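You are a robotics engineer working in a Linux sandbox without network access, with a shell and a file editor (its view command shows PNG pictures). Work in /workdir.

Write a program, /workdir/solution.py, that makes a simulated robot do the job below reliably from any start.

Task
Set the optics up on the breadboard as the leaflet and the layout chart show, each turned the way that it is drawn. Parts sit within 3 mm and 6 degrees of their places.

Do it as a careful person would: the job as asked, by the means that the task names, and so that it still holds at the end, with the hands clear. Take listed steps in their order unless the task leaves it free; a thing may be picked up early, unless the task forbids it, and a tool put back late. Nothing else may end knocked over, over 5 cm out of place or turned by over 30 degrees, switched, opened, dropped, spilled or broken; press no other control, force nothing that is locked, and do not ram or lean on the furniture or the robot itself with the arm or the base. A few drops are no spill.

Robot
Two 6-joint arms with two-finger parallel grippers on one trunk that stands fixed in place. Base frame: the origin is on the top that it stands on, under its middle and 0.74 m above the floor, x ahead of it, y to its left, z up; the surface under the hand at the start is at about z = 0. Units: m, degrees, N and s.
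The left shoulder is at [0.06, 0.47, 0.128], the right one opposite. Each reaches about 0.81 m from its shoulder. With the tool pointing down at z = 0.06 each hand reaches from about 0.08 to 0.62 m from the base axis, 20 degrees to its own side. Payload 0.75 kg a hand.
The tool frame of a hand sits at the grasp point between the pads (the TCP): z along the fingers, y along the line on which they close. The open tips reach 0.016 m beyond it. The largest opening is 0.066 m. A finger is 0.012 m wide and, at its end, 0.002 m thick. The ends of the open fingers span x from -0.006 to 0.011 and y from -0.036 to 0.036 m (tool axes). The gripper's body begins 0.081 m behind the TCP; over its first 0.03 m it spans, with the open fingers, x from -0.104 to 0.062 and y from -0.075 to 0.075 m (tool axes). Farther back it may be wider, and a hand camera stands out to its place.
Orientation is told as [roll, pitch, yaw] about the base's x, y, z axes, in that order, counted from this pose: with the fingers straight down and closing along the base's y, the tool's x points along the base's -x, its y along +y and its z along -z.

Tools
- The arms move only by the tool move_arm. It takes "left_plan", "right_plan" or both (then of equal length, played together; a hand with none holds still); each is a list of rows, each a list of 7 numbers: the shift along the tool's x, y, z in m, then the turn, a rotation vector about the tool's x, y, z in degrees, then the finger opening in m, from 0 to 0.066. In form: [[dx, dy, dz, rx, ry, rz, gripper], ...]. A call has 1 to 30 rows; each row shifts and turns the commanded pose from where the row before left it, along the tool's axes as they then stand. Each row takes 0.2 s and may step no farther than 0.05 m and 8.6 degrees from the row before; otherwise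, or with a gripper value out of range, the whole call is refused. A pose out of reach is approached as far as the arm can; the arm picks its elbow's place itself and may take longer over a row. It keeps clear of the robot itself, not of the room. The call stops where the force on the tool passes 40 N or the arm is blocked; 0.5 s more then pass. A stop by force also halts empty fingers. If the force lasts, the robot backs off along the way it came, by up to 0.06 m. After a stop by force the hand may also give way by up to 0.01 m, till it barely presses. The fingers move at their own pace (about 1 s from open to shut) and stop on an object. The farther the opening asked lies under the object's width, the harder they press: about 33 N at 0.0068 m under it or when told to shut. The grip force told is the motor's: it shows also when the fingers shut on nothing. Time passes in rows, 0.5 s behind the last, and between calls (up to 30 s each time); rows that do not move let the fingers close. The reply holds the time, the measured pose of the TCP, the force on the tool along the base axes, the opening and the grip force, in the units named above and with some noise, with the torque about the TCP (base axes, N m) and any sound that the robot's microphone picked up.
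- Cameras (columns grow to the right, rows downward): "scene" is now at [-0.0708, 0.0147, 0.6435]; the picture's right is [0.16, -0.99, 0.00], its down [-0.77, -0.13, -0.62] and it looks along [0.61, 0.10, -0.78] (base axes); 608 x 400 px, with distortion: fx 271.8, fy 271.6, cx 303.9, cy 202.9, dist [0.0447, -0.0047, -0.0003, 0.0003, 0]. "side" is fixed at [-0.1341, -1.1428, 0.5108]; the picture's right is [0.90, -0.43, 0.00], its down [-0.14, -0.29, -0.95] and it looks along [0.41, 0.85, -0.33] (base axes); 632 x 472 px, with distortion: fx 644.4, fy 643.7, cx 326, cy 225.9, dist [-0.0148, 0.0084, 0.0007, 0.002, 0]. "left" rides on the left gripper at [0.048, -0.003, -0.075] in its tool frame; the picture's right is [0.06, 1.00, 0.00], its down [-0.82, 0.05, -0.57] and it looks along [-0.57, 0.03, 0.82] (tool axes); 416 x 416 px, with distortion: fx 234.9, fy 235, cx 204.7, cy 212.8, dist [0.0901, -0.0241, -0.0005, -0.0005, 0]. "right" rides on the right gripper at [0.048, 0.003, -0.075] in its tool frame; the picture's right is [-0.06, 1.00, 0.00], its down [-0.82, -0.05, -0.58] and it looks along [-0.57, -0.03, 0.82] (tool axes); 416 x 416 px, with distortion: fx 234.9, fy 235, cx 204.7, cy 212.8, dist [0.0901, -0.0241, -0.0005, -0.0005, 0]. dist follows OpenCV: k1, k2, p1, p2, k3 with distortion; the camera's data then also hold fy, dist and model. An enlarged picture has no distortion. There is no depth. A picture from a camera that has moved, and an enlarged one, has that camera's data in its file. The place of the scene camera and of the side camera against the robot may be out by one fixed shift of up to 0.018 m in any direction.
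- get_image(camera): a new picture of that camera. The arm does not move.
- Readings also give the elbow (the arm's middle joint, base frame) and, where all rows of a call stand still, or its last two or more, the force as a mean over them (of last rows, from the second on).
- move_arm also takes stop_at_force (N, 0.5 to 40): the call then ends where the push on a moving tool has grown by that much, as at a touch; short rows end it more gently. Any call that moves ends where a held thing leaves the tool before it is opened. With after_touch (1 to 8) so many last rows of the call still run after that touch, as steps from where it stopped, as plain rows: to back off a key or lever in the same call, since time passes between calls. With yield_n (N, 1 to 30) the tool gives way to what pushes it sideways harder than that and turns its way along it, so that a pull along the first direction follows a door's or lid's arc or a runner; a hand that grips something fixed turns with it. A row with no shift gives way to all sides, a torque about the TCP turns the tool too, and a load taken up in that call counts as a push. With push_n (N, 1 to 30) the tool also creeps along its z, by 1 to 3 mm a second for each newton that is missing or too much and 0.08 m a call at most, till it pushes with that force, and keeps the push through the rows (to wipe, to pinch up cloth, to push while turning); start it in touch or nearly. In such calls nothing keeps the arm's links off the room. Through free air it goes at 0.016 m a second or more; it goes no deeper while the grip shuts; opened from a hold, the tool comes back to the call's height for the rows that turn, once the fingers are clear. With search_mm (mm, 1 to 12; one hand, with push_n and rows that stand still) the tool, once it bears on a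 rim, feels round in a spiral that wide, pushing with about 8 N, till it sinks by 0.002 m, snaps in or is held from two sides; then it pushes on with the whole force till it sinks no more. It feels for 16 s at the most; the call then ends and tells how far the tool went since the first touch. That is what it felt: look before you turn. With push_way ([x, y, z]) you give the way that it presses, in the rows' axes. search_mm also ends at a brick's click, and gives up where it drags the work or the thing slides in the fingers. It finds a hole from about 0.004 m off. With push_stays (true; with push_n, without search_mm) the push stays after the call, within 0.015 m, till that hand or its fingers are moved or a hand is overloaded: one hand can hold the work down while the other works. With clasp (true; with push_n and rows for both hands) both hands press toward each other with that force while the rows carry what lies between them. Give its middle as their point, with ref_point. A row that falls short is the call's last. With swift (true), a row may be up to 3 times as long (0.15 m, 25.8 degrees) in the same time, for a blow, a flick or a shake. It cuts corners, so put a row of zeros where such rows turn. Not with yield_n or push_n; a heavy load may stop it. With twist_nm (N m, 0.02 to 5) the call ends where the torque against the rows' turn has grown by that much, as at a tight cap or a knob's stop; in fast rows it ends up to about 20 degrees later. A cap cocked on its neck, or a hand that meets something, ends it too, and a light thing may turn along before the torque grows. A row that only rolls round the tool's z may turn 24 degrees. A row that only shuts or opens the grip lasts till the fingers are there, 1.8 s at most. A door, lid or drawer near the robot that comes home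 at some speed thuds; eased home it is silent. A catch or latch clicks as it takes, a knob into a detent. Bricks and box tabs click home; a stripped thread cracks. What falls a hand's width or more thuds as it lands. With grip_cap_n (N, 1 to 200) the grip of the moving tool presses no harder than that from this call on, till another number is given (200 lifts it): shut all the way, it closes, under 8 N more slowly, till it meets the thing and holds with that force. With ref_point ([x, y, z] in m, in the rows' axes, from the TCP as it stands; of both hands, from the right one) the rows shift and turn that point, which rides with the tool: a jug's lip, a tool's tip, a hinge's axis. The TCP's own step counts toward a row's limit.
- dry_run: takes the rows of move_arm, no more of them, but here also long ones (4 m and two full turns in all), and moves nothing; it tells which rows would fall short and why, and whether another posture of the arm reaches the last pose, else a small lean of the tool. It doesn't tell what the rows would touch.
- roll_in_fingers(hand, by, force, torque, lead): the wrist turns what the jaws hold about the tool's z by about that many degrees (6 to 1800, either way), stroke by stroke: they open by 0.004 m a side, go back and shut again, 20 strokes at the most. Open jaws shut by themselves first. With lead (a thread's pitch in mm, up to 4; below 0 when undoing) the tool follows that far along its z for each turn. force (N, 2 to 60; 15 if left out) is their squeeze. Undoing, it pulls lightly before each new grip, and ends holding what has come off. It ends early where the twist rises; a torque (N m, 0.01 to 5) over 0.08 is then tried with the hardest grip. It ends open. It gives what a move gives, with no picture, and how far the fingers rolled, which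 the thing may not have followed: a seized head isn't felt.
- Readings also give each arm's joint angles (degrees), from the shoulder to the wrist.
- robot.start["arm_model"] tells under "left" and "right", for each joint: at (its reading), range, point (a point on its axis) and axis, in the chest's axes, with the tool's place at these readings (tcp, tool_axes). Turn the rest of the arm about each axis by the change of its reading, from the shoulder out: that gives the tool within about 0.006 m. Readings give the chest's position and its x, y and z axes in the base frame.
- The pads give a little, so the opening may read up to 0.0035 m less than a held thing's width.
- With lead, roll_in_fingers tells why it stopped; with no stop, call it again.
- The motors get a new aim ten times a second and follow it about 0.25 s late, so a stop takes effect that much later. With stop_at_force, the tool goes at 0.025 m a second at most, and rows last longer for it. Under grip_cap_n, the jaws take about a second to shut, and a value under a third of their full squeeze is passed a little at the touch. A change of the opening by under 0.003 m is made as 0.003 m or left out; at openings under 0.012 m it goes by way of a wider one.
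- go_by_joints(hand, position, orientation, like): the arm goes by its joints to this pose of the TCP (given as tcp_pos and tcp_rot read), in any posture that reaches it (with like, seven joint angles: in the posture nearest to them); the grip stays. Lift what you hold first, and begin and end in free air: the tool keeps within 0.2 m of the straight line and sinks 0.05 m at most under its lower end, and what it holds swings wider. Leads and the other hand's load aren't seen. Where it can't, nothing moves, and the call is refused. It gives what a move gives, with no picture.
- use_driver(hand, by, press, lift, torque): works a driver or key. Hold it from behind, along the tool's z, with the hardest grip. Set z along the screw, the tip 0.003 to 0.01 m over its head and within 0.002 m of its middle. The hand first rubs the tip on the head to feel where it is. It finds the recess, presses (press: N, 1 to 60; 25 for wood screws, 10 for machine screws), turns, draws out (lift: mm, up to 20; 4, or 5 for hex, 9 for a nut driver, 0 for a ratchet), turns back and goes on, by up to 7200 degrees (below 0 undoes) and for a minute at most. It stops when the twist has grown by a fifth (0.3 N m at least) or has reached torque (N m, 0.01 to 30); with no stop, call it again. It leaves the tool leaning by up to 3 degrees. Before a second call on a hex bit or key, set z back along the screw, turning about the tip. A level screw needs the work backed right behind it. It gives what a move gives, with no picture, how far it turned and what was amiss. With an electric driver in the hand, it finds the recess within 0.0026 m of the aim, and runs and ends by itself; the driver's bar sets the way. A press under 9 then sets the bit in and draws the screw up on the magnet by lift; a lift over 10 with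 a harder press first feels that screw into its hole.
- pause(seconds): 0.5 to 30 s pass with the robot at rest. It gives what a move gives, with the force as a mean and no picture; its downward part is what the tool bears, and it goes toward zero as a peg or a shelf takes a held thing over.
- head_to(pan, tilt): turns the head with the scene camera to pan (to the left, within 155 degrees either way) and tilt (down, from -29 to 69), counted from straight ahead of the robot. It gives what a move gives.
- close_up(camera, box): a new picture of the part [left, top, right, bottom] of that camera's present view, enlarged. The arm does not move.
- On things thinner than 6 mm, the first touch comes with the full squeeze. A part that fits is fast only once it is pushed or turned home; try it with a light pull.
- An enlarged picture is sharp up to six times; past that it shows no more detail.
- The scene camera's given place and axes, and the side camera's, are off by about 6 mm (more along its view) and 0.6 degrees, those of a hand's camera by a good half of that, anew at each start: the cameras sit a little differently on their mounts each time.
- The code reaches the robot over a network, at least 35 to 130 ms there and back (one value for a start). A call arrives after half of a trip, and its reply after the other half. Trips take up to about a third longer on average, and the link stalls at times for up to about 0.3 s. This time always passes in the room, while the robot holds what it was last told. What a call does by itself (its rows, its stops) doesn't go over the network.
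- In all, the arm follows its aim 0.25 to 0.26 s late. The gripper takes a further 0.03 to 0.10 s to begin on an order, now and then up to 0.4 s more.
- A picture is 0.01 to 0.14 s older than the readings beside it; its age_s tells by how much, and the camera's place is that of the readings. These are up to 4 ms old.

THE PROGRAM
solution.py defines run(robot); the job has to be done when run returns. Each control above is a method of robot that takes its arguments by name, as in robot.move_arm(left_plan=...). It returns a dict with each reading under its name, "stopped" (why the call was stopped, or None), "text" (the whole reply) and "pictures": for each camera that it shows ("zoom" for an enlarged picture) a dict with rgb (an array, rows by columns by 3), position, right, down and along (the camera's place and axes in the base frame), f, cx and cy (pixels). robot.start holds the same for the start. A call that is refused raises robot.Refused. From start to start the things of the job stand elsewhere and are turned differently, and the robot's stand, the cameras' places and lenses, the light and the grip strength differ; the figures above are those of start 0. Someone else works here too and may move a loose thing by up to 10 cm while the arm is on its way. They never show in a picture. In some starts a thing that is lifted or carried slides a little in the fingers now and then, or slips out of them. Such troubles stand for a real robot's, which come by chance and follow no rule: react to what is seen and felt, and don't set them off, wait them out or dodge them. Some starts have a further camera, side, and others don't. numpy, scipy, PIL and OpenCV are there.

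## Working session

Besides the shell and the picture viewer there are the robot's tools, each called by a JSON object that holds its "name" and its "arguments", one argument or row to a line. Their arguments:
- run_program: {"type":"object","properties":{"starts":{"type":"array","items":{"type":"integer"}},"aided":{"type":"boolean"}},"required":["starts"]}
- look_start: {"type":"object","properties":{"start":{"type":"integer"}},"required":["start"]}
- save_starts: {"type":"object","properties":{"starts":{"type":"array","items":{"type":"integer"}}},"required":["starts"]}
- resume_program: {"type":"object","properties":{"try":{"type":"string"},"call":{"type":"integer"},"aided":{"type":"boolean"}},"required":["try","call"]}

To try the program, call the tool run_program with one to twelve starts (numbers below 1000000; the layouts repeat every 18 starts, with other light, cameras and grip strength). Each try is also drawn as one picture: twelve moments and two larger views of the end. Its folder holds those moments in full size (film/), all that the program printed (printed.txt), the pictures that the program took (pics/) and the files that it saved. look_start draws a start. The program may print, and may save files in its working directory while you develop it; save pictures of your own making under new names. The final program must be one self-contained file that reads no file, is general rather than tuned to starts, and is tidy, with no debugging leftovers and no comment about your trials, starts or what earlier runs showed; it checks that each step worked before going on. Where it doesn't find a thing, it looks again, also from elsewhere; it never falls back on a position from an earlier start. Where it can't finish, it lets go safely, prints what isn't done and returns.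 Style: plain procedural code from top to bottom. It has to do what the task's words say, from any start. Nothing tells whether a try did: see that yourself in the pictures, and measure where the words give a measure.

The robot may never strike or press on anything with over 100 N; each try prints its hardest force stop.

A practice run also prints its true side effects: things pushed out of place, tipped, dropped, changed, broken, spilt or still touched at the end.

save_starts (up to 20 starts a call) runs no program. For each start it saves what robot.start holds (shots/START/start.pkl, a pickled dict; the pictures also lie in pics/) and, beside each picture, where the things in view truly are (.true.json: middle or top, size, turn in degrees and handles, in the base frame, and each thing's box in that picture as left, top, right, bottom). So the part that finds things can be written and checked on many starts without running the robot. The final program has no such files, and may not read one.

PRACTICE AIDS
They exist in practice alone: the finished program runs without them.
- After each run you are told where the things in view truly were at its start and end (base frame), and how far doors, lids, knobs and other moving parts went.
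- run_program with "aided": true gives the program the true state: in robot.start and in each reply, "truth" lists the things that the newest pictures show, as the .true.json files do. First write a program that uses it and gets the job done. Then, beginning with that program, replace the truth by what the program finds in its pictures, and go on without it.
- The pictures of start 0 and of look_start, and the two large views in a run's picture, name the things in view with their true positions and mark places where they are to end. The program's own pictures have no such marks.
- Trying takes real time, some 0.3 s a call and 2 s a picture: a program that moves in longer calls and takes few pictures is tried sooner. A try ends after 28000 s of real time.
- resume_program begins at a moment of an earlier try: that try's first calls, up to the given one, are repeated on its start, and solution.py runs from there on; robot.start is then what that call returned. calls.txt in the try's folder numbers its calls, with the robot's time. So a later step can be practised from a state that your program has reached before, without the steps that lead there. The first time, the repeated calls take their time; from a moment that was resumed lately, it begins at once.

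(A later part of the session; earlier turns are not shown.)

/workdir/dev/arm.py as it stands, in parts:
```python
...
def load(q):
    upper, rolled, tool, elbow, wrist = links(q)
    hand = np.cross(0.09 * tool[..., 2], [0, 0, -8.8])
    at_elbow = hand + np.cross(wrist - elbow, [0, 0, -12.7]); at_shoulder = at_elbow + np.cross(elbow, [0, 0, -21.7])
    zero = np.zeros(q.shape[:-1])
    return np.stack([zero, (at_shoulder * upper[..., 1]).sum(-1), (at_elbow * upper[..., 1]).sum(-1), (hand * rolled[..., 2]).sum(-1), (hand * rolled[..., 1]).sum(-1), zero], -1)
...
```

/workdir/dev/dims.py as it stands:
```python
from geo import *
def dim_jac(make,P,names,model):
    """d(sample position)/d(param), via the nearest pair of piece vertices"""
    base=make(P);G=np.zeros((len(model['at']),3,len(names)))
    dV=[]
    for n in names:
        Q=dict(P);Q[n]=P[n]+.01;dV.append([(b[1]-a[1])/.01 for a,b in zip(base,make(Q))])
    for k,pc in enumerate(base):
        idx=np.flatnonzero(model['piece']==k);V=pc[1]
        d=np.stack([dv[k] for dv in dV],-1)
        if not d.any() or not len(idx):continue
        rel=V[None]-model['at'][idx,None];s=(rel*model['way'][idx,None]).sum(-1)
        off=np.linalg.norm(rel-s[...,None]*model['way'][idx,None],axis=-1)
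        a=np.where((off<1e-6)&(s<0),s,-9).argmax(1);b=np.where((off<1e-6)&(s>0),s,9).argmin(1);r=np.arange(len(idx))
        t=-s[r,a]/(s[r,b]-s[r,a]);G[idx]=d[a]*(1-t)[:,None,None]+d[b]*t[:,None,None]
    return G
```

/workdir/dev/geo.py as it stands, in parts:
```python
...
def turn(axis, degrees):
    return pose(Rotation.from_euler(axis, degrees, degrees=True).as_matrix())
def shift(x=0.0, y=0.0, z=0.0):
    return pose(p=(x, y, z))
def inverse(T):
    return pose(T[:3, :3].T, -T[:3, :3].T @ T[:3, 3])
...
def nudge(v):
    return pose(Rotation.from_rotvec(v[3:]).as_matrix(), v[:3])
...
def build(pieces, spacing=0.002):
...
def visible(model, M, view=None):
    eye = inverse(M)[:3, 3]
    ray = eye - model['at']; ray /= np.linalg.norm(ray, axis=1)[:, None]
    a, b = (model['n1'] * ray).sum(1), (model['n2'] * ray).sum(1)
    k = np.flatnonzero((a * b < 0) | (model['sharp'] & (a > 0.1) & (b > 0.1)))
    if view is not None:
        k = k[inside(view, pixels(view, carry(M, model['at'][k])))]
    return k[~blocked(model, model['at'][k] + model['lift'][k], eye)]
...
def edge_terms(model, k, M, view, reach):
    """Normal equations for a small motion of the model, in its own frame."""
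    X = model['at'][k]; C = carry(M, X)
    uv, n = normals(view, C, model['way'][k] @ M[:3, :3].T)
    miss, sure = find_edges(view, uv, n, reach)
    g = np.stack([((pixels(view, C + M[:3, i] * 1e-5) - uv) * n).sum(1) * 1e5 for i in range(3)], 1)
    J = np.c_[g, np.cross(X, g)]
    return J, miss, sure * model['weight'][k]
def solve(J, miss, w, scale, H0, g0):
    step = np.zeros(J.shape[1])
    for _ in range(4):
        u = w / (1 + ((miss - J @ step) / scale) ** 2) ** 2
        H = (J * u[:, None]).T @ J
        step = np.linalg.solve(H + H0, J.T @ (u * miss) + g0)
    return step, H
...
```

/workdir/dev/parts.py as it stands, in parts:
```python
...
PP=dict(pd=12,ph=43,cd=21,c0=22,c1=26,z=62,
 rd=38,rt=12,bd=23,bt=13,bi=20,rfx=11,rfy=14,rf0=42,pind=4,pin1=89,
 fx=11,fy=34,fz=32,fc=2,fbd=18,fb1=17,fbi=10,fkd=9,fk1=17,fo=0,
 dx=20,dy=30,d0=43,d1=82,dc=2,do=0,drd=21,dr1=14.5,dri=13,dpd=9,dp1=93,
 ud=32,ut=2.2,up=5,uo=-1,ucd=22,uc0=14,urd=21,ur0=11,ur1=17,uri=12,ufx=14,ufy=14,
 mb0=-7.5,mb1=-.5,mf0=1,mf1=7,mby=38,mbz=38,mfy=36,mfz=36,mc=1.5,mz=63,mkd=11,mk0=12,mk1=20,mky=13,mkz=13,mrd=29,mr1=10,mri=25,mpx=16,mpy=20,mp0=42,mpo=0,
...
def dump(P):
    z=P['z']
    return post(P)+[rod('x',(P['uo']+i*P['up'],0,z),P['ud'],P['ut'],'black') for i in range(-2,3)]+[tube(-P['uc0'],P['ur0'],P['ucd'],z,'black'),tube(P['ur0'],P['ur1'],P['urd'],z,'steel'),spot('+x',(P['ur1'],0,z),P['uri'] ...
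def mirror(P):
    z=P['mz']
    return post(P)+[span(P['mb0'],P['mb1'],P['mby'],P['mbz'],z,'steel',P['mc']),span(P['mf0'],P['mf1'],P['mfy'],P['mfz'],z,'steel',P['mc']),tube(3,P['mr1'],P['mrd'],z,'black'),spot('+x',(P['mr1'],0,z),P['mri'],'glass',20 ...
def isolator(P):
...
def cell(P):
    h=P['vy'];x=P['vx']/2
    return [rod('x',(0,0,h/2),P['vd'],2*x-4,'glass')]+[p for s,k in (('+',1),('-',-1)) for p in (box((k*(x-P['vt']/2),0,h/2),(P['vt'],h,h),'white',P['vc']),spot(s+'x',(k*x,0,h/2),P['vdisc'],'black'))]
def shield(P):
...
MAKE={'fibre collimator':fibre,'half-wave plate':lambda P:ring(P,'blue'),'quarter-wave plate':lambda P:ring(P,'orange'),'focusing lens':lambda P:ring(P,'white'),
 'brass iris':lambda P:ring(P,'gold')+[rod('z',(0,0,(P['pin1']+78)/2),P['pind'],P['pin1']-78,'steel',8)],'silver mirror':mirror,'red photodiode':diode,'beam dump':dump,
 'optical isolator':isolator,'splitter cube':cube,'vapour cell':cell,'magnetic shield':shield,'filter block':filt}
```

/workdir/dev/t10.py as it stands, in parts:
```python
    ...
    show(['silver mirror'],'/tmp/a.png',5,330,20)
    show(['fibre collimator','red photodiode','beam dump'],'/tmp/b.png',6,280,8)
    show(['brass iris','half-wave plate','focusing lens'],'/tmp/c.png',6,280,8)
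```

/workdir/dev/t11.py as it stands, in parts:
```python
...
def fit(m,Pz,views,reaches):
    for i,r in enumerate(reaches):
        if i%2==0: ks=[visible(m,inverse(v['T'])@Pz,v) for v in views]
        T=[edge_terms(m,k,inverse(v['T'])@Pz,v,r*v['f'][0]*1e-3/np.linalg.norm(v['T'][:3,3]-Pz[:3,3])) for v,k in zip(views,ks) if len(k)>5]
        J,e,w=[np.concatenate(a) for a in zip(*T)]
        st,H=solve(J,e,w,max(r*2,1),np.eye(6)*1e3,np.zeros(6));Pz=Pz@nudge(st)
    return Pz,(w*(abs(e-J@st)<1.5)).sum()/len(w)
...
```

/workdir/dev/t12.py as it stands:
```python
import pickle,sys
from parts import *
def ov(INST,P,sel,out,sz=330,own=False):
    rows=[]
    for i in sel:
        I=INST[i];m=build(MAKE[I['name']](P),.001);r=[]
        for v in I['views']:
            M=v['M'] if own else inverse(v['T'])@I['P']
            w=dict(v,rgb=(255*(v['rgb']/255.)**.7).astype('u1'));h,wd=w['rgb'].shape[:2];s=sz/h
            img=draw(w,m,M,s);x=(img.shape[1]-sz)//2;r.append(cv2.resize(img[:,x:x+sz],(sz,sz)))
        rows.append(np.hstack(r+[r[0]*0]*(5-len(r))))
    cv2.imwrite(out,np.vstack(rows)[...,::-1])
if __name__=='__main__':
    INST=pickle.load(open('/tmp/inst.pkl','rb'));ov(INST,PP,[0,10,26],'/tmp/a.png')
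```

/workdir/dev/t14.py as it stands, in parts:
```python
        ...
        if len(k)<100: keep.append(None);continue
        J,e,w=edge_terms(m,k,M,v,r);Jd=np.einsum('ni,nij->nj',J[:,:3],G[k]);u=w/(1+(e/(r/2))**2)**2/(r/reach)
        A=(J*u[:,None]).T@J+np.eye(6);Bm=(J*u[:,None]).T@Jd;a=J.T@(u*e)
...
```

```bash
cd /workdir/dev; cat > t16.py <<'EOF'
import pickle,sys
from parts import *
from dims import dim_jac
from t12 import ov
def adjust(INST,P,reaches,fixed=()):
    for I in INST:
        for v in I['views']: v.setdefault('d',np.zeros(6))
    names=[n for n in P if n not in fixed];n=len(names)
    for reach in reaches:
        H=np.eye(n)*20;g=np.zeros(n);keep=[];cache={}
        for I in INST:
            if I['name'] not in cache:
                mk=MAKE[I['name']];m=build(mk(P),.001);cache[I['name']]=m,dim_jac(mk,P,names,m)
            m,G=cache[I['name']];nv=len(I['views']);N=6+6*nv;A=np.eye(N)*1e2;Bm=np.zeros((N,n));a=np.zeros(N);qs=[]
            for j,v in enumerate(I['views']):
                M=v['M']=inverse(v['T'])@I['P']@nudge(v['d']);k=visible(m,M,v);ix=np.r_[:6,6+6*j:12+6*j];pr=1/np.array([.0002]*3+[.001]*3)**2
                A[ix[6:],ix[6:]]+=pr;a[ix[6:]]-=pr*v['d']
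                if len(k)<20: continue
                px=v['f'][0]*1e-3/M[2,3];r=max(reach*px,1.2)
                J,e,w=edge_terms(m,k,M,v,r);Jd=np.einsum('ni,nij->nj',J[:,:3],G[k]);u=w/(1+(e/(r/2))**2)**2/max(px/2,1)**2;J=np.c_[J,J]
                A[np.ix_(ix,ix)]+=(J*u[:,None]).T@J;Bm[ix]+=(J*u[:,None]).T@Jd;a[ix]+=J.T@(u*e);H+=(Jd*u[:,None]).T@Jd;g+=Jd.T@(u*e);qs.append((w*(abs(e)<max(.3*px,.7))).sum()/len(w))
                v.pop('dx');v.pop('dy')
            H-=Bm.T@np.linalg.solve(A,Bm);g-=Bm.T@np.linalg.solve(A,a);keep.append((A,Bm,a));I['q']=np.mean(qs)
        d=np.linalg.solve(H,g)*1.3
        for i,nm in enumerate(names):P[nm]+=d[i]
        for I,(A,Bm,a) in zip(INST,keep):
            s=np.linalg.solve(A,a-Bm@d)*1.2;I['P']=I['P']@nudge(s[:6])
            for j,v in enumerate(I['views']): v['d']=v['d']+s[6+6*j:12+6*j]
        print(reach,round(abs(d).max(),2),np.round([I['q'] for I in INST],2))
if __name__=='__main__':
    np.set_printoptions(linewidth=200)
    INST=pickle.load(open('/tmp/inst.pkl','rb'));P=dict(PP);sel=[I for I in INST if I['name']!='silver mirror']
    adjust(sel,P,[2,2,1.5,1.5,1,1,1,.7,.7,.5,.5],fixed=('z','ph'))
    print({k:round(float(x),1) for k,x in P.items() if k[0]!='m'});pickle.dump((INST,P),open('/tmp/inst2.pkl','wb'))
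    ov(INST,P,[0,8,9],'/tmp/a.png',own=True);ov(INST,P,[4,5,18,19],'/tmp/b.png')
EOF
export OMP_NUM_THREADS=1 OPENBLAS_NUM_THREADS=1; time python3 t16.py | tail -3
```

```text
0.5 0.07 [0.64 0.59 0.62 0.61 0.6  0.69 0.41 0.75 0.75 0.59 0.71 0.71 0.53 0.65 0.6  0.55 0.6  0.7  0.35 0.77 0.69 0.57 0.88 0.63]
0.5 0.06 [0.64 0.59 0.62 0.61 0.6  0.69 0.41 0.73 0.75 0.6  0.71 0.71 0.53 0.64 0.61 0.55 0.6  0.7  0.35 0.75 0.69 0.56 0.88 0.62]
{'pd': 12.4, 'ph': 43.0, 'cd': 20.8, 'c0': 22.8, 'c1': 27.2, 'z': 62.0, 'rd': 37.1, 'rt': 11.9, 'bd': 24.0, 'bt': 13.0, 'bi': 20.0, 'rfx': 11.0, 'rfy': 13.5, 'rf0': 41.8, 'pind': 3.7, 'pin1': 89.2, 'fx': 12.0, 'fy': 34.0, 'fz': 32.2, 'fc': 2.7, 'fbd': 17.7, 'fb1': 17.7, 'fbi': 9.7, 'fkd': 9.0, 'fk1': 15.6, 'fo': 0.0, 'dx': 20.0, 'dy': 30.0, 'd0': 42.1, 'd1': 82.0, 'dc': 2.0, 'do': -2.0, 'drd': 20.7, 'dr1': 13.0, 'dri': 11.5, 'dpd': 7.8, 'dp1': 92.6, 'ud': 31.6, 'ut': 2.8, 'up': 4.9, 'uo': -0.6, 'ucd': 21.9, 'uc0': 14.3, 'urd': 20.9, 'ur0': 11.3, 'ur1': 16.8, 'uri': 12.5, 'ufx': 13.9, 'ufy': 12.4, 'ix': 40.1, 'iy': 26.1, 'iz': 26.1, 'ic': 1.5, 'ird': 12.1, 'ir1': 23.0, 'iri': 5.0, 'a0': -16.9, 'a1': 1.8, 'a2': 17.0, 'aw': 2.8, 'ah': 8.9, 'c': 30.0, 'cc': 1.5, 'cdisc': 16.8, 'cl': 18.0, 'cw': 1.8, 'vx': 69.6, 'vy': 26.5, 'vt': 7.4, 'vd': 24.9, 'vdisc': 17.6, 'vc': -0.3, 'sx': 82.6, 'sy': 40.4, 'sz': 32.8, 'sd': 8.2, 'sdz': 14.1, 'bx': 16.0, 'by': 36.0, 'bc': 1.5, 'bdisc': 23.1}
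real	0m11.824s
user	0m11.391s
sys	0m0.396s
```

View /tmp/a.png

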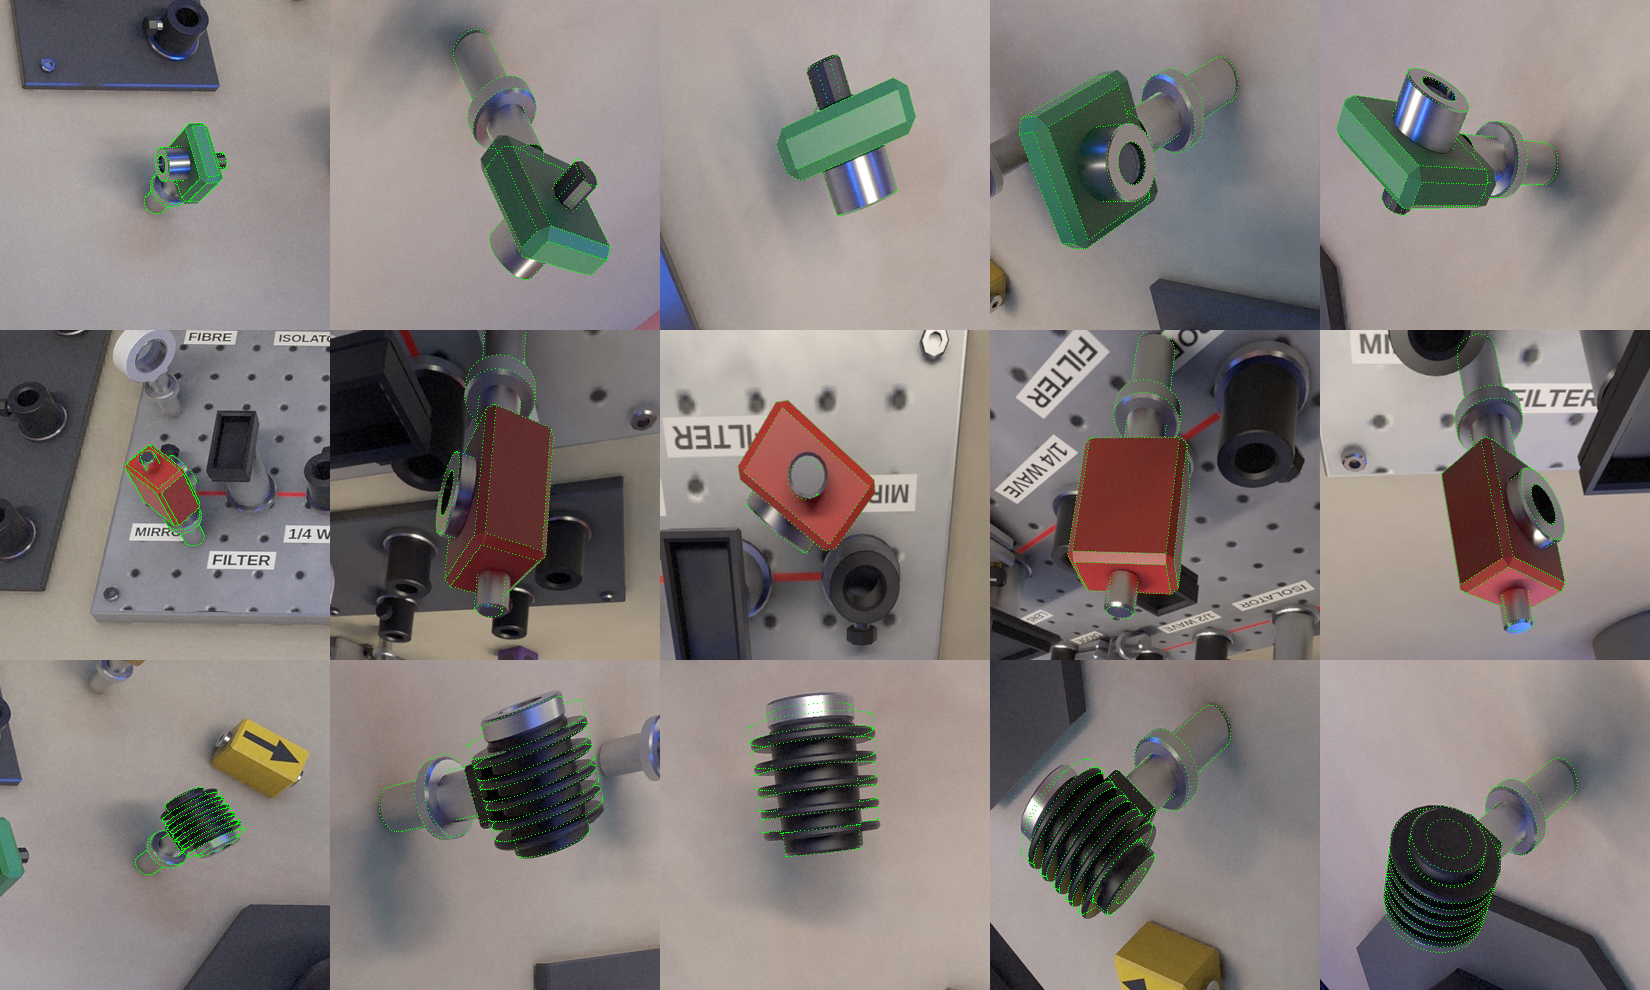

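View /tmp/b.png

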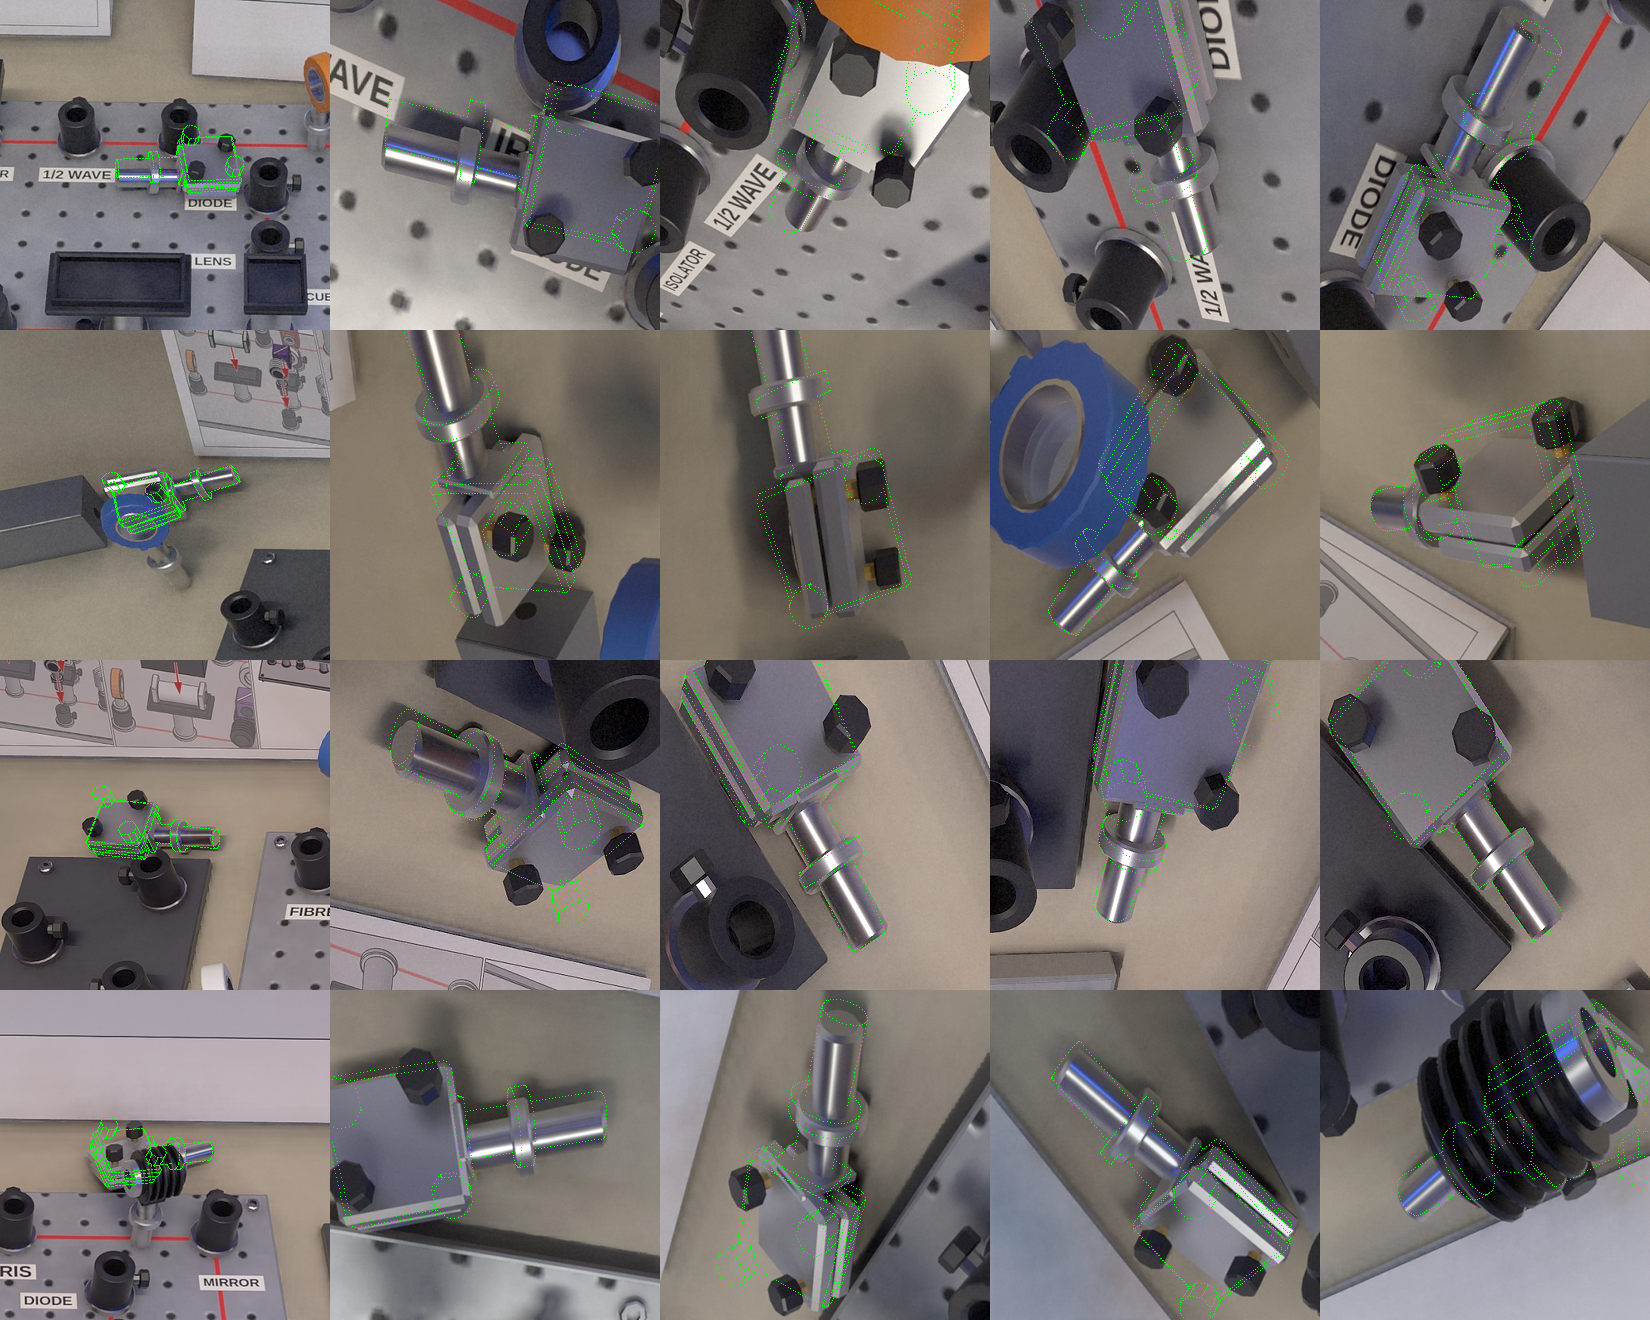

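```bash
cd /workdir/dev; sed -i "s/-s\*P\['mky'\]/s*P['mky']/g" parts.py; cat > t17.py <<'EOF'
from t16 import *
from t11 import fit
np.set_printoptions(linewidth=200,suppress=True,precision=2)
INST,P=pickle.load(open('/tmp/inst2.pkl','rb'));P.update(uo=-2,up=4.3,ut=2,vc=.5,vy=28,vt=7,vx=70)
m=build(mirror(P),.003);c=np.array([-4,0,41])*1e-3
for I in INST:
    if I['name']!='silver mirror':continue
    t=I['t'];C=[shift(a,b)@I['W']@shift(*t['centre'])@turn('z',y)@turn('y',t['tilt'])@turn('z',r)@shift(*-c) for y in range(0,360,12) for r in (0,90,-90) for a,b in ((0,0),)]
    R=sorted([fit(m,p,I['views'],[8,6,4,3]) for p in C],key=lambda r:-r[1])[:6]
    R=[fit(m,shift(a,b)@r[0],I['views'],[6,5,4,3,2,1.5,1,1]) for r in R for a,b in ((0,0),(0,.005),(0,-.005),(.005,0),(-.005,0))];I['P'],q=max(R,key=lambda r:r[1]);print(q,I['P'][:3,2],I['P'][2,:2])
sel=[I for I in INST if I['name'] in('silver mirror','beam dump','vapour cell')]
adjust(sel,P,[3,3,2,2,2,1.5,1.5,1,1,1,.7,.7,.5,.5],fixed=('z','ph','pd','cd','c0','c1'))
print({k:round(float(x),1) for k,x in P.items() if k[0] in 'muv'});pickle.dump((INST,P),open('/tmp/inst3.pkl','wb'))
ov(INST,P,[4,5,18,9,12],'/tmp/b.png',300,own=True)
EOF
export OMP_NUM_THREADS=1 OPENBLAS_NUM_THREADS=1; time python3 t17.py | cut -c1-700
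```

```text
0.4948787043216082 [ 0.91 -0.4  -0.08] [-1.   -0.05]
0.27952426498988114 [ 0.13 -0.98 -0.13] [-0.99  0.04]
0.2845398213458643 [-0.29  0.96  0.01] [-0.14 -0.99]
0.3634666488985816 [ 0.12  0.99 -0.04] [-1.   -0.01]
0.2190039398822912 [-0.31  0.95  0.04] [-1.    0.06]
0.3107867212499889 [-0.71  0.7  -0.06] [-1. -0.]
3 0.9 [0.21 0.14 0.2  0.24 0.23 0.24 0.15 0.19 0.21 0.23]
3 0.76 [0.21 0.17 0.21 0.28 0.4  0.25 0.14 0.2  0.22 0.45]
2 0.55 [0.24 0.2  0.21 0.3  0.48 0.29 0.16 0.23 0.25 0.51]
2 0.69 [0.25 0.21 0.22 0.31 0.49 0.3  0.16 0.25 0.26 0.52]
2 0.74 [0.26 0.25 0.24 0.31 0.53 0.3  0.16 0.27 0.26 0.54]
1.5 0.44 [0.27 0.3  0.26 0.32 0.56 0.33 0.18 0.3  0.27 0.53]
1.5 0.34 [0.28 0.34 0.28 0.33 0.56 0.35 0.2  0.32 0.27 0.54]
1 0.25 [0.3  0.36 0.29 0.35 0.57 0.38 0.23 0.35 0.28 0.55]
1 0.25 [0.32 0.38 0.31 0.35 0.56 0.4  0.24 0.35 0.28 0.54]
1 0.24 [0.33 0.39 0.33 0.36 0.56 0.42 0.25 0.35 0.28 0.55]
0.7 0.19 [0.36 0.4  0.34 0.37 0.57 0.44 0.26 0.36 0.29 0.56]
0.7 0.2 [0.37 0.4  0.35 0.37 0.59 0.44 0.27 0.36 0.3  0.58]
0.5 0.14 [0.39 0.41 0.37 0.38 0.59 0.46 0.27 0.37 0.31 0.58]
0.5 0.13 [0.39 0.41 0.38 0.38 0.6  0.46 0.27 0.37 0.3  0.58]
{'ud': 31.4, 'ut': 2.0, 'up': 4.2, 'uo': -2.3, 'ucd': 21.5, 'uc0': 16.2, 'urd': 21.2, 'ur0': 10.8, 'ur1': 16.3, 'uri': 13.4, 'ufx': 14.2, 'ufy': 12.2, 'mb0': -12.5, 'mb1': -3.6, 'mf0': -2.5, 'mf1': 5.1, 'mby': 38.0, 'mbz': 39.8, 'mfy': 35.1, 'mfz': 35.9, 'mc': 1.8, 'mz': 62.1, 'mkd': 11.3, 'mk0': 16.4, 'mk1': 23.3, 'mky': 12.2, 'mkz': 12.1, 'mrd': 29.4, 'mr1': 5.3, 'mri': 25.0, 'mpx': 17.7, 'mpy': 16.2, 'mp0': 41.8, 'mpo': -3.2, 'vx': 69.5, 'vy': 26.3, 'vt': 7.5, 'vd': 24.9, 'vdisc': 17.6, 'vc': -0.3}
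real	0m37.342s
user	0m36.911s
sys	0m0.396s
```

View /tmp/b.png

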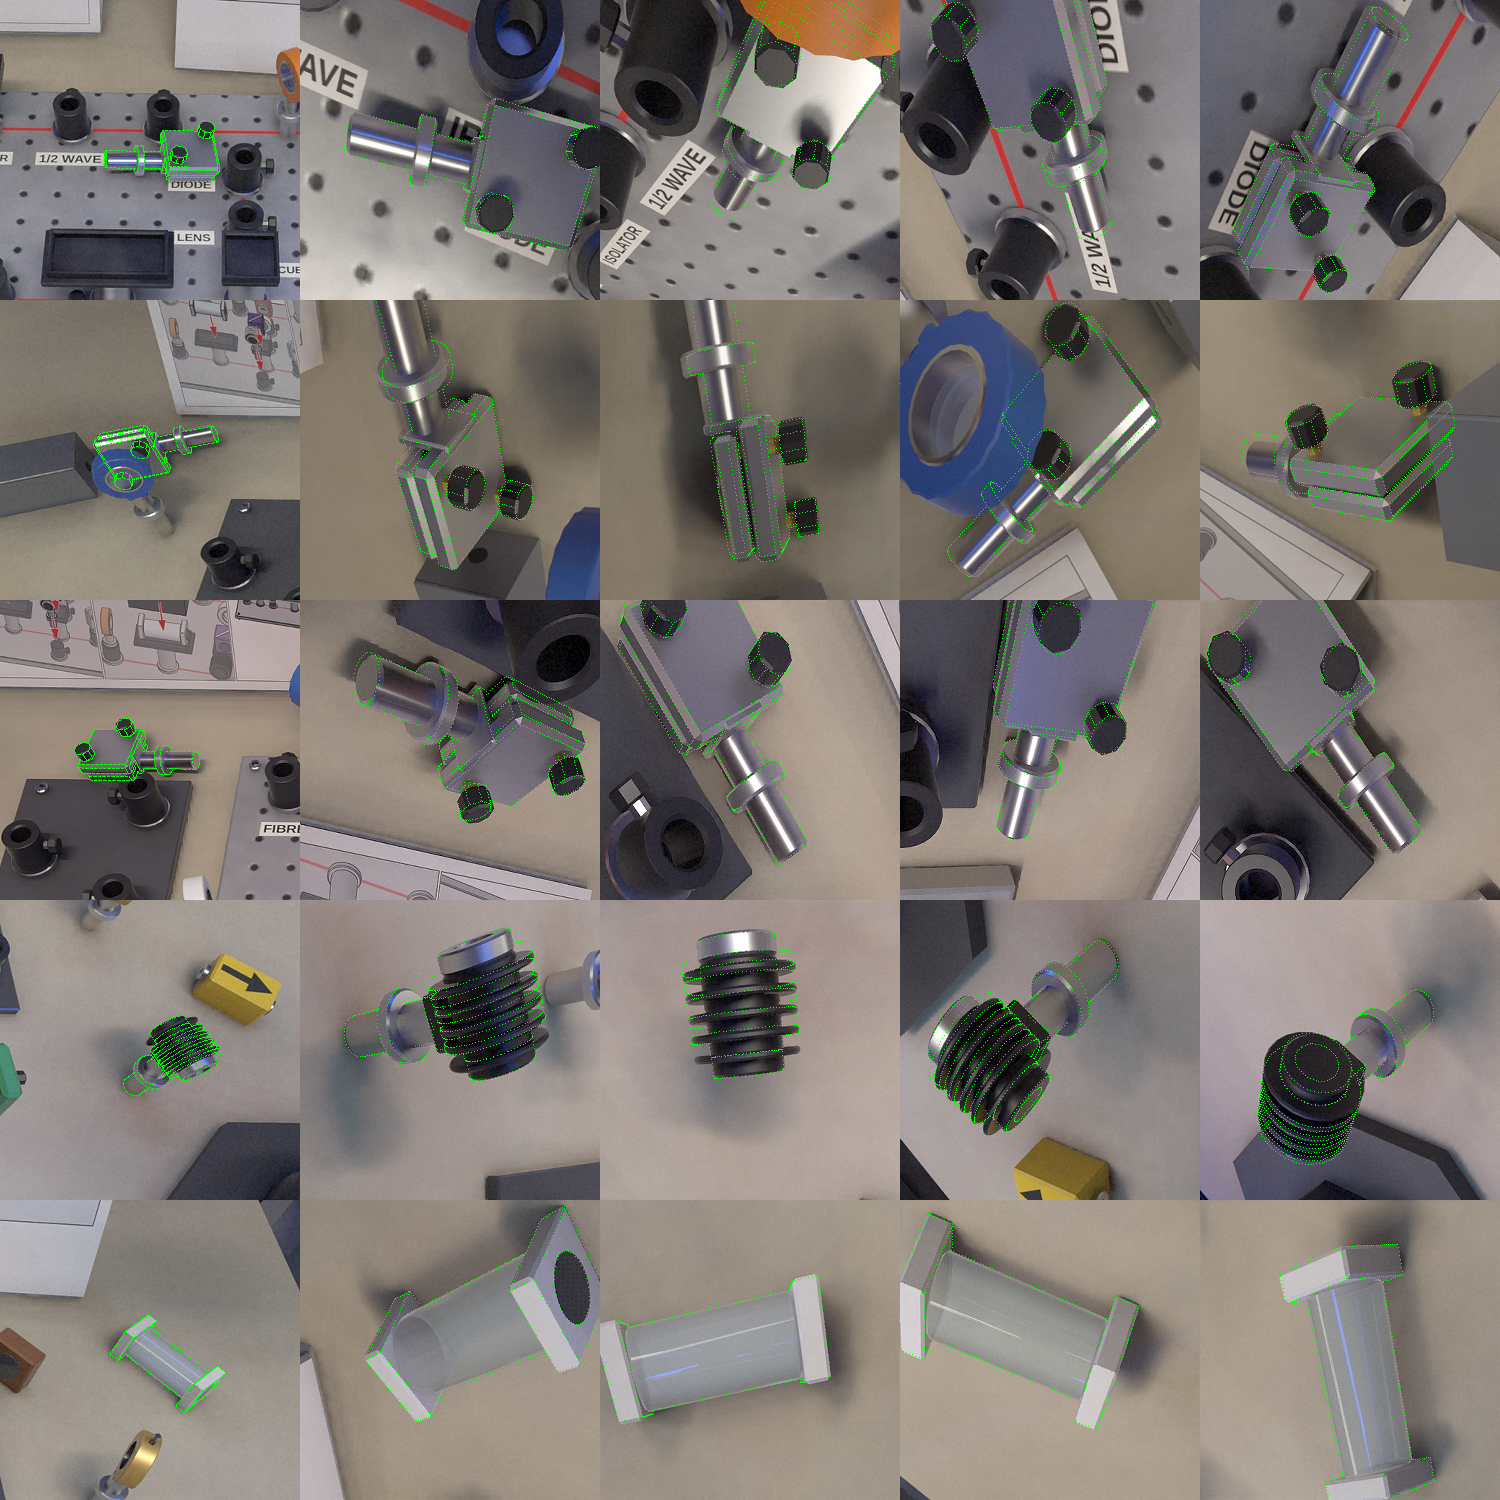

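```bash
cd /workdir/dev; sed -i "s/,'white',P\['vc'\])/,'white')/" parts.py; sed -i "s/tube(3,P\['mr1'\]/tube(0,P['mr1']/; s/tube(-P\['mk0'\],-3,/tube(-P['mk0'],-12,/" parts.py; cat > t18.py <<'EOF'
from t16 import *
from t11 import fit
np.set_printoptions(linewidth=200,suppress=True,precision=2)
INST,P=pickle.load(open('/tmp/inst3.pkl','rb'));P.update(uo=-2.5,up=4.8,ut=2,uc0=15.5,vy=28,vt=7.5,vx=70,mb0=-15,mb1=-6,mf0=-5,mf1=2.5,mk0=18.5,mk1=25.5,mr1=3.3,mpo=-5)
sel=[I for I in INST if I['name'] in('silver mirror','beam dump','vapour cell')]
for I in sel:
    m=build(MAKE[I['name']](P),.002)
    I['P'],q=max([fit(m,I['P']@shift(a,b)@turn('z',c),I['views'],[3,2,1.5,1,1,.7,.7]) for a in (-.002,0,.002) for b in (0,) for c in (-4,0,4)],key=lambda r:r[1])
    for v in I['views']: v['d']*=0
adjust(sel,P,[2,2,1.5,1.5,1.5]+[1]*8+[.7]*8+[.5]*4,fixed=('z','ph','pd','cd','c0','c1'))
print({k:round(float(x),1) for k,x in P.items() if k[0] in 'muv'});pickle.dump((INST,P),open('/tmp/inst4.pkl','wb'))
for I in INST: print(I['name'][:6],round(np.degrees(np.arccos(I['P'][2,2])),1),round(I['P'][2,3]*1e3,1),end='; ')
ov(INST,P,[5,20,9,24],'/tmp/b.png',330,own=True)
EOF
export OMP_NUM_THREADS=1 OPENBLAS_NUM_THREADS=1; time python3 t18.py | tail -3| cut -c1-900
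```

```text
0.5 0.03 [0.46 0.51 0.48 0.51 0.61 0.57 0.28 0.46 0.45 0.63]
{'ud': 30.9, 'ut': 2.0, 'up': 5.0, 'uo': -3.6, 'ucd': 21.7, 'uc0': 16.6, 'urd': 21.4, 'ur0': 10.4, 'ur1': 16.3, 'uri': 11.6, 'ufx': 13.9, 'ufy': 12.1, 'mb0': -14.5, 'mb1': -6.5, 'mf0': -5.2, 'mf1': 2.2, 'mby': 38.0, 'mbz': 40.0, 'mfy': 36.0, 'mfz': 34.2, 'mc': 1.8, 'mz': 61.9, 'mkd': 11.4, 'mk0': 18.5, 'mk1': 25.3, 'mky': 12.0, 'mkz': 12.0, 'mrd': 29.7, 'mr1': 3.2, 'mri': 25.0, 'mpx': 19.6, 'mpy': 16.0, 'mp0': 41.6, 'mpo': -4.2, 'vx': 70.1, 'vy': 26.2, 'vt': 8.0, 'vd': 24.8, 'vdisc': 17.6, 'vc': -0.3}
fibre  0.1 -0.2; half-w 0.2 0.2; brass  0.1 -0.4; silver 99.1 25.3; silver 99.0 27.5; silver 90.0 18.4; quarte 0.2 12.5; focusi 0.2 12.8; red ph 0.1 12.9; beam d 0.3 -0.7; optica 0.2 -0.2; splitt 0.1 0.4; vapour 0.9 0.8; magnet 0.6 0.0; filter 0.2 0.1; fibre  0.2 -0.1; half-w 0.2 -0.1; brass  0.1 12.1; silver 99.1 14.4; silver 93.0 12.0; silver 99.1 27.7; quarte 0.1 -0.5; focusi 0.3 12.3; red ph 0.1 -0.4; beam d 1.0 13.2; optica 0.1 -0.2; splitt 0.2 -0.8; vapour 0.1 1.4; magnet 0.8 -0.9; filter 0.1 -0.0; 
real	0m15.436s
user	0m15.031s
sys	0m0.408s
```

View /tmp/b.png

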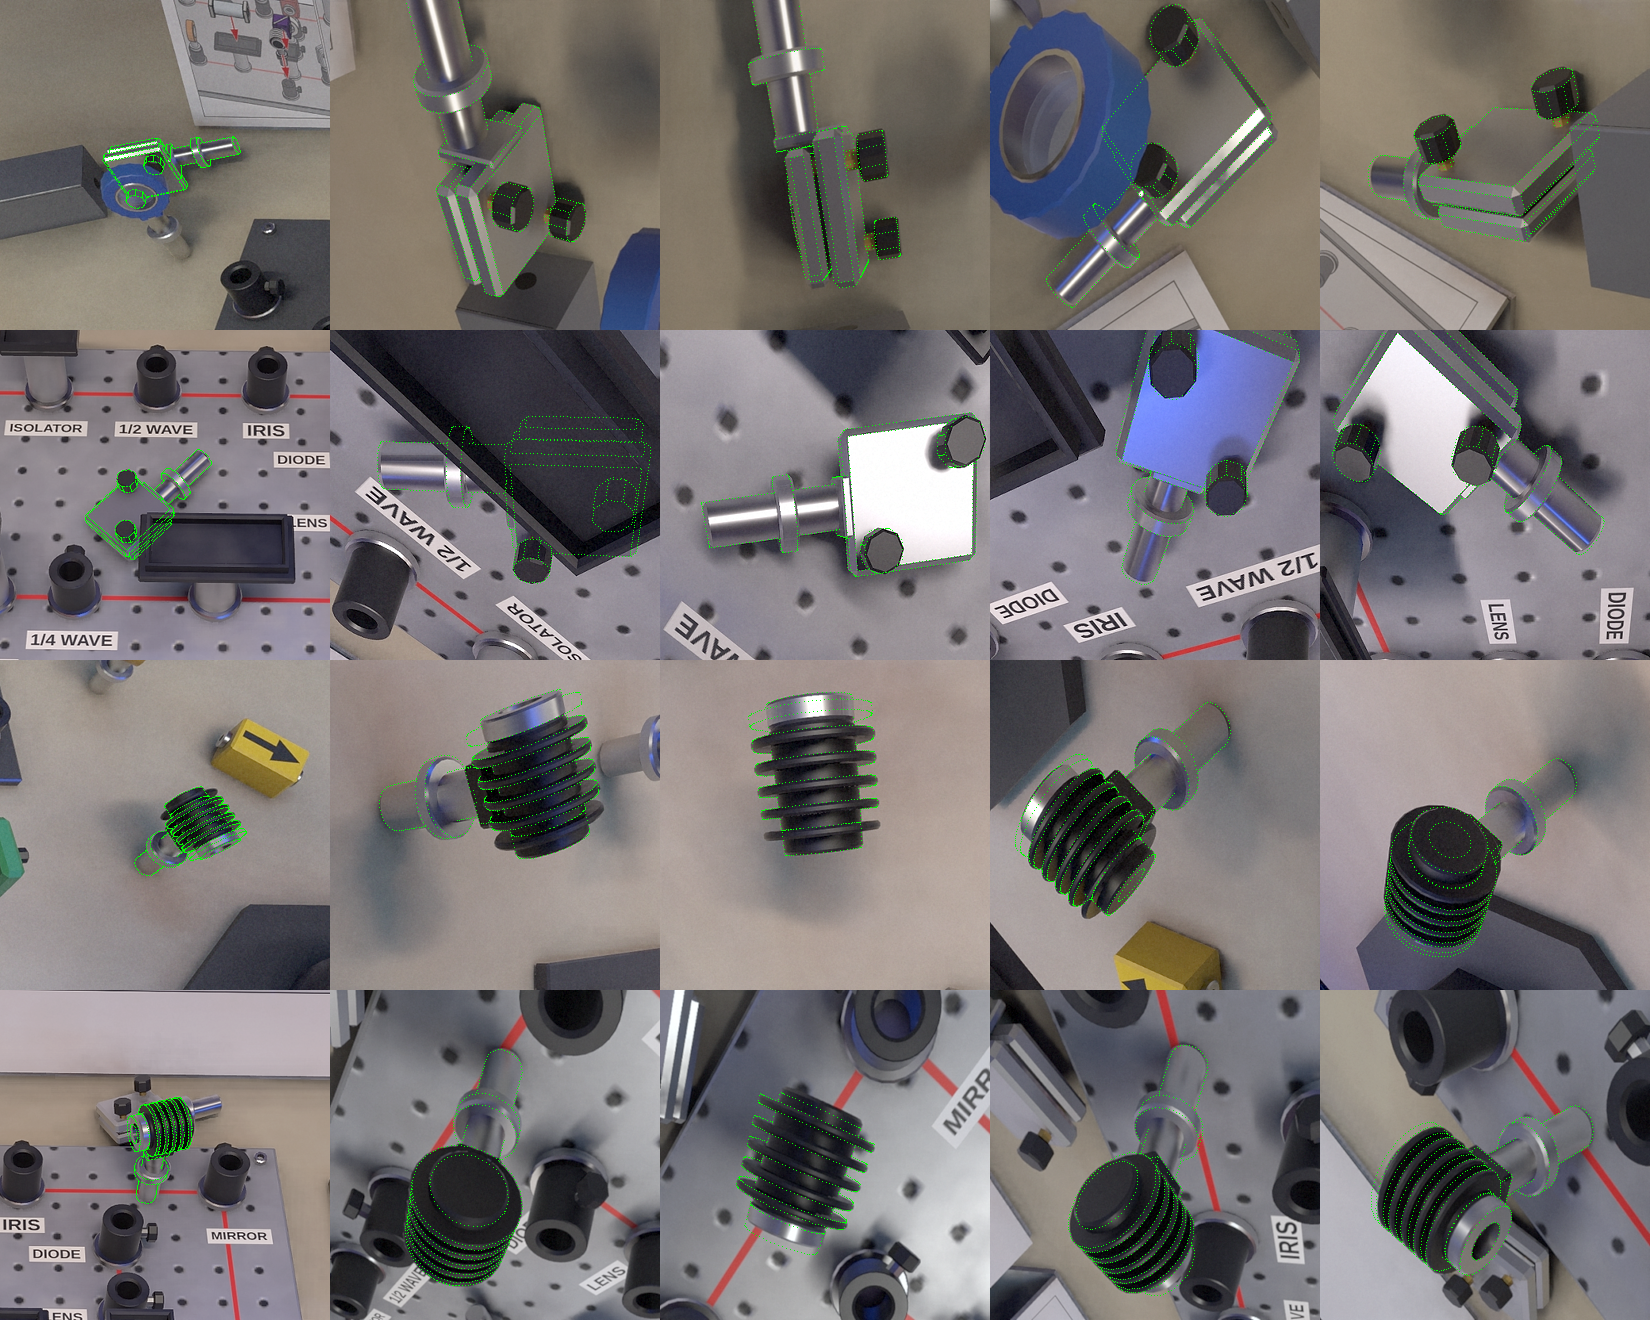

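```bash
cd /workdir/dev; cat > t19.py <<'EOF'
from t16 import *
from t11 import fit
INST,P=pickle.load(open('/tmp/inst4.pkl','rb'));P.update(uo=-1.5,up=5,uc0=15)
sel=[INST[9],INST[24]];INST[9]['P']=INST[9]['P']@turn('z',180)
for I in sel:
    m=build(MAKE[I['name']](P),.002)
    R=[fit(m,I['P']@shift(a,0)@turn('z',c),I['views'],[2,1.5,1,1,.7,.7]) for a in (-.002,0,.002) for c in (-4,0,4,180)];print(np.round([r[1] for r in R],2));I['P'],q=max(R,key=lambda r:r[1])
    for v in I['views']: v['d']*=0
adjust(sel,P,[1.5,1.5]+[1]*8+[.7]*8+[.5]*4,fixed=('z','ph','pd','cd','c0','c1'))
print({k:round(float(x),1) for k,x in P.items() if k[0] in 'u'});pickle.dump((INST,P),open('/tmp/inst5.pkl','wb'))
EOF
export OMP_NUM_THREADS=1 OPENBLAS_NUM_THREADS=1; python3 t19.py | sed -n '1,2p;$p'; python3 - <<'EOF'
import json,glob
for s in range(18):
    T={}
    for f in glob.glob(f'/workdir/shots/{s}/pics/*.true.json'):
        for t in json.load(open(f))['things']: T[t['name']+str(t['centre'])]=t
    print(s,len(T),' '.join(f"{t['name'].split()[-1][:4]}:{t['tilt']}/{int(t['centre'][2]*1e3)}" for t in T.values() if t['tilt'] or t['foot_top_z'][0] not in (0,.013)),'| easel',[(t['centre'][:2],t['yaw']) for t in T.values() if t['size'][0]>.2])
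EOF
```

```text
[0.4  0.41 0.37 0.48 0.57 0.56 0.56 0.43 0.41 0.39 0.39 0.43]
[0.5  0.5  0.52 0.42 0.46 0.48 0.48 0.42 0.36 0.38 0.36 0.38]
{'ud': 30.8, 'ut': 1.9, 'up': 5.0, 'uo': -1.0, 'ucd': 21.6, 'uc0': 15.8, 'urd': 21.6, 'ur0': 10.0, 'ur1': 16.9, 'uri': 11.5, 'ufx': 13.8, 'ufy': 12.1}
0 16 mirr:91/17 mirr:116/26 mirr:90/17 plat:0/49 | easel [([0.669, -0.175], -90.0)]
1 16 plat:0/49 iris:95/17 mirr:91/18 mirr:99/29 mirr:93/17 | easel [([0.641, -0.299], -90.0)]
2 16 plat:78/14 mirr:90/19 mirr:86/22 mirr:92/17 dump:82/13 | easel [([0.639, -0.27], -88.0)]
3 16 coll:0/47 mirr:99/29 mirr:99/29 mirr:99/29 | easel [([0.614, 0.268], -90.0)]
4 16 mirr:99/29 mirr:143/38 mirr:90/19 | easel [([0.633, 0.308], -92.0)]
5 16 mirr:115/26 mirr:99/29 mirr:99/16 | easel [([0.618, 0.278], -88.0)]
6 16 mirr:90/19 mirr:90/19 mirr:71/12 lens:0/49 | easel [([0.669, -0.125], -90.0)]
7 16 mirr:71/12 mirr:90/19 mirr:99/29 | easel [([0.659, 0.283], -90.0)]
8 16 mirr:99/16 mirr:92/17 mirr:99/29 | easel [([0.669, -0.225], -90.0)]
9 16 mirr:116/26 mirr:90/19 mirr:90/19 dump:0/47 | easel [([0.669, -0.275], -90.0)]
10 16 plat:0/49 mirr:90/19 mirr:99/29 mirr:94/17 | easel [([0.521, 0.362], -81.0)]
11 16 plat:0/49 mirr:90/19 mirr:99/16 mirr:99/29 | easel [([0.671, -0.275], -90.0)]
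12 16 mirr:111/26 mirr:99/24 mirr:99/24 phot:90/25 | easel [([0.644, 0.296], -85.0)]
13 16 mirr:92/17 mirr:90/19 mirr:99/29 dump:0/47 | easel [([0.569, -0.125], -90.0)]
14 16 mirr:99/29 mirr:99/29 mirr:90/19 | easel [([0.669, 0.275], -90.0)]
15 16 coll:0/47 iris:95/22 mirr:99/29 mirr:99/29 mirr:94/17 | easel [([0.616, -0.24], -90.0)]
16 16 mirr:99/24 mirr:90/19 mirr:80/19 | easel [([0.608, -0.133], -88.0)]
17 16 mirr:109/22 mirr:101/23 mirr:90/19 | easel [([0.658, 0.262], -89.0)]
```

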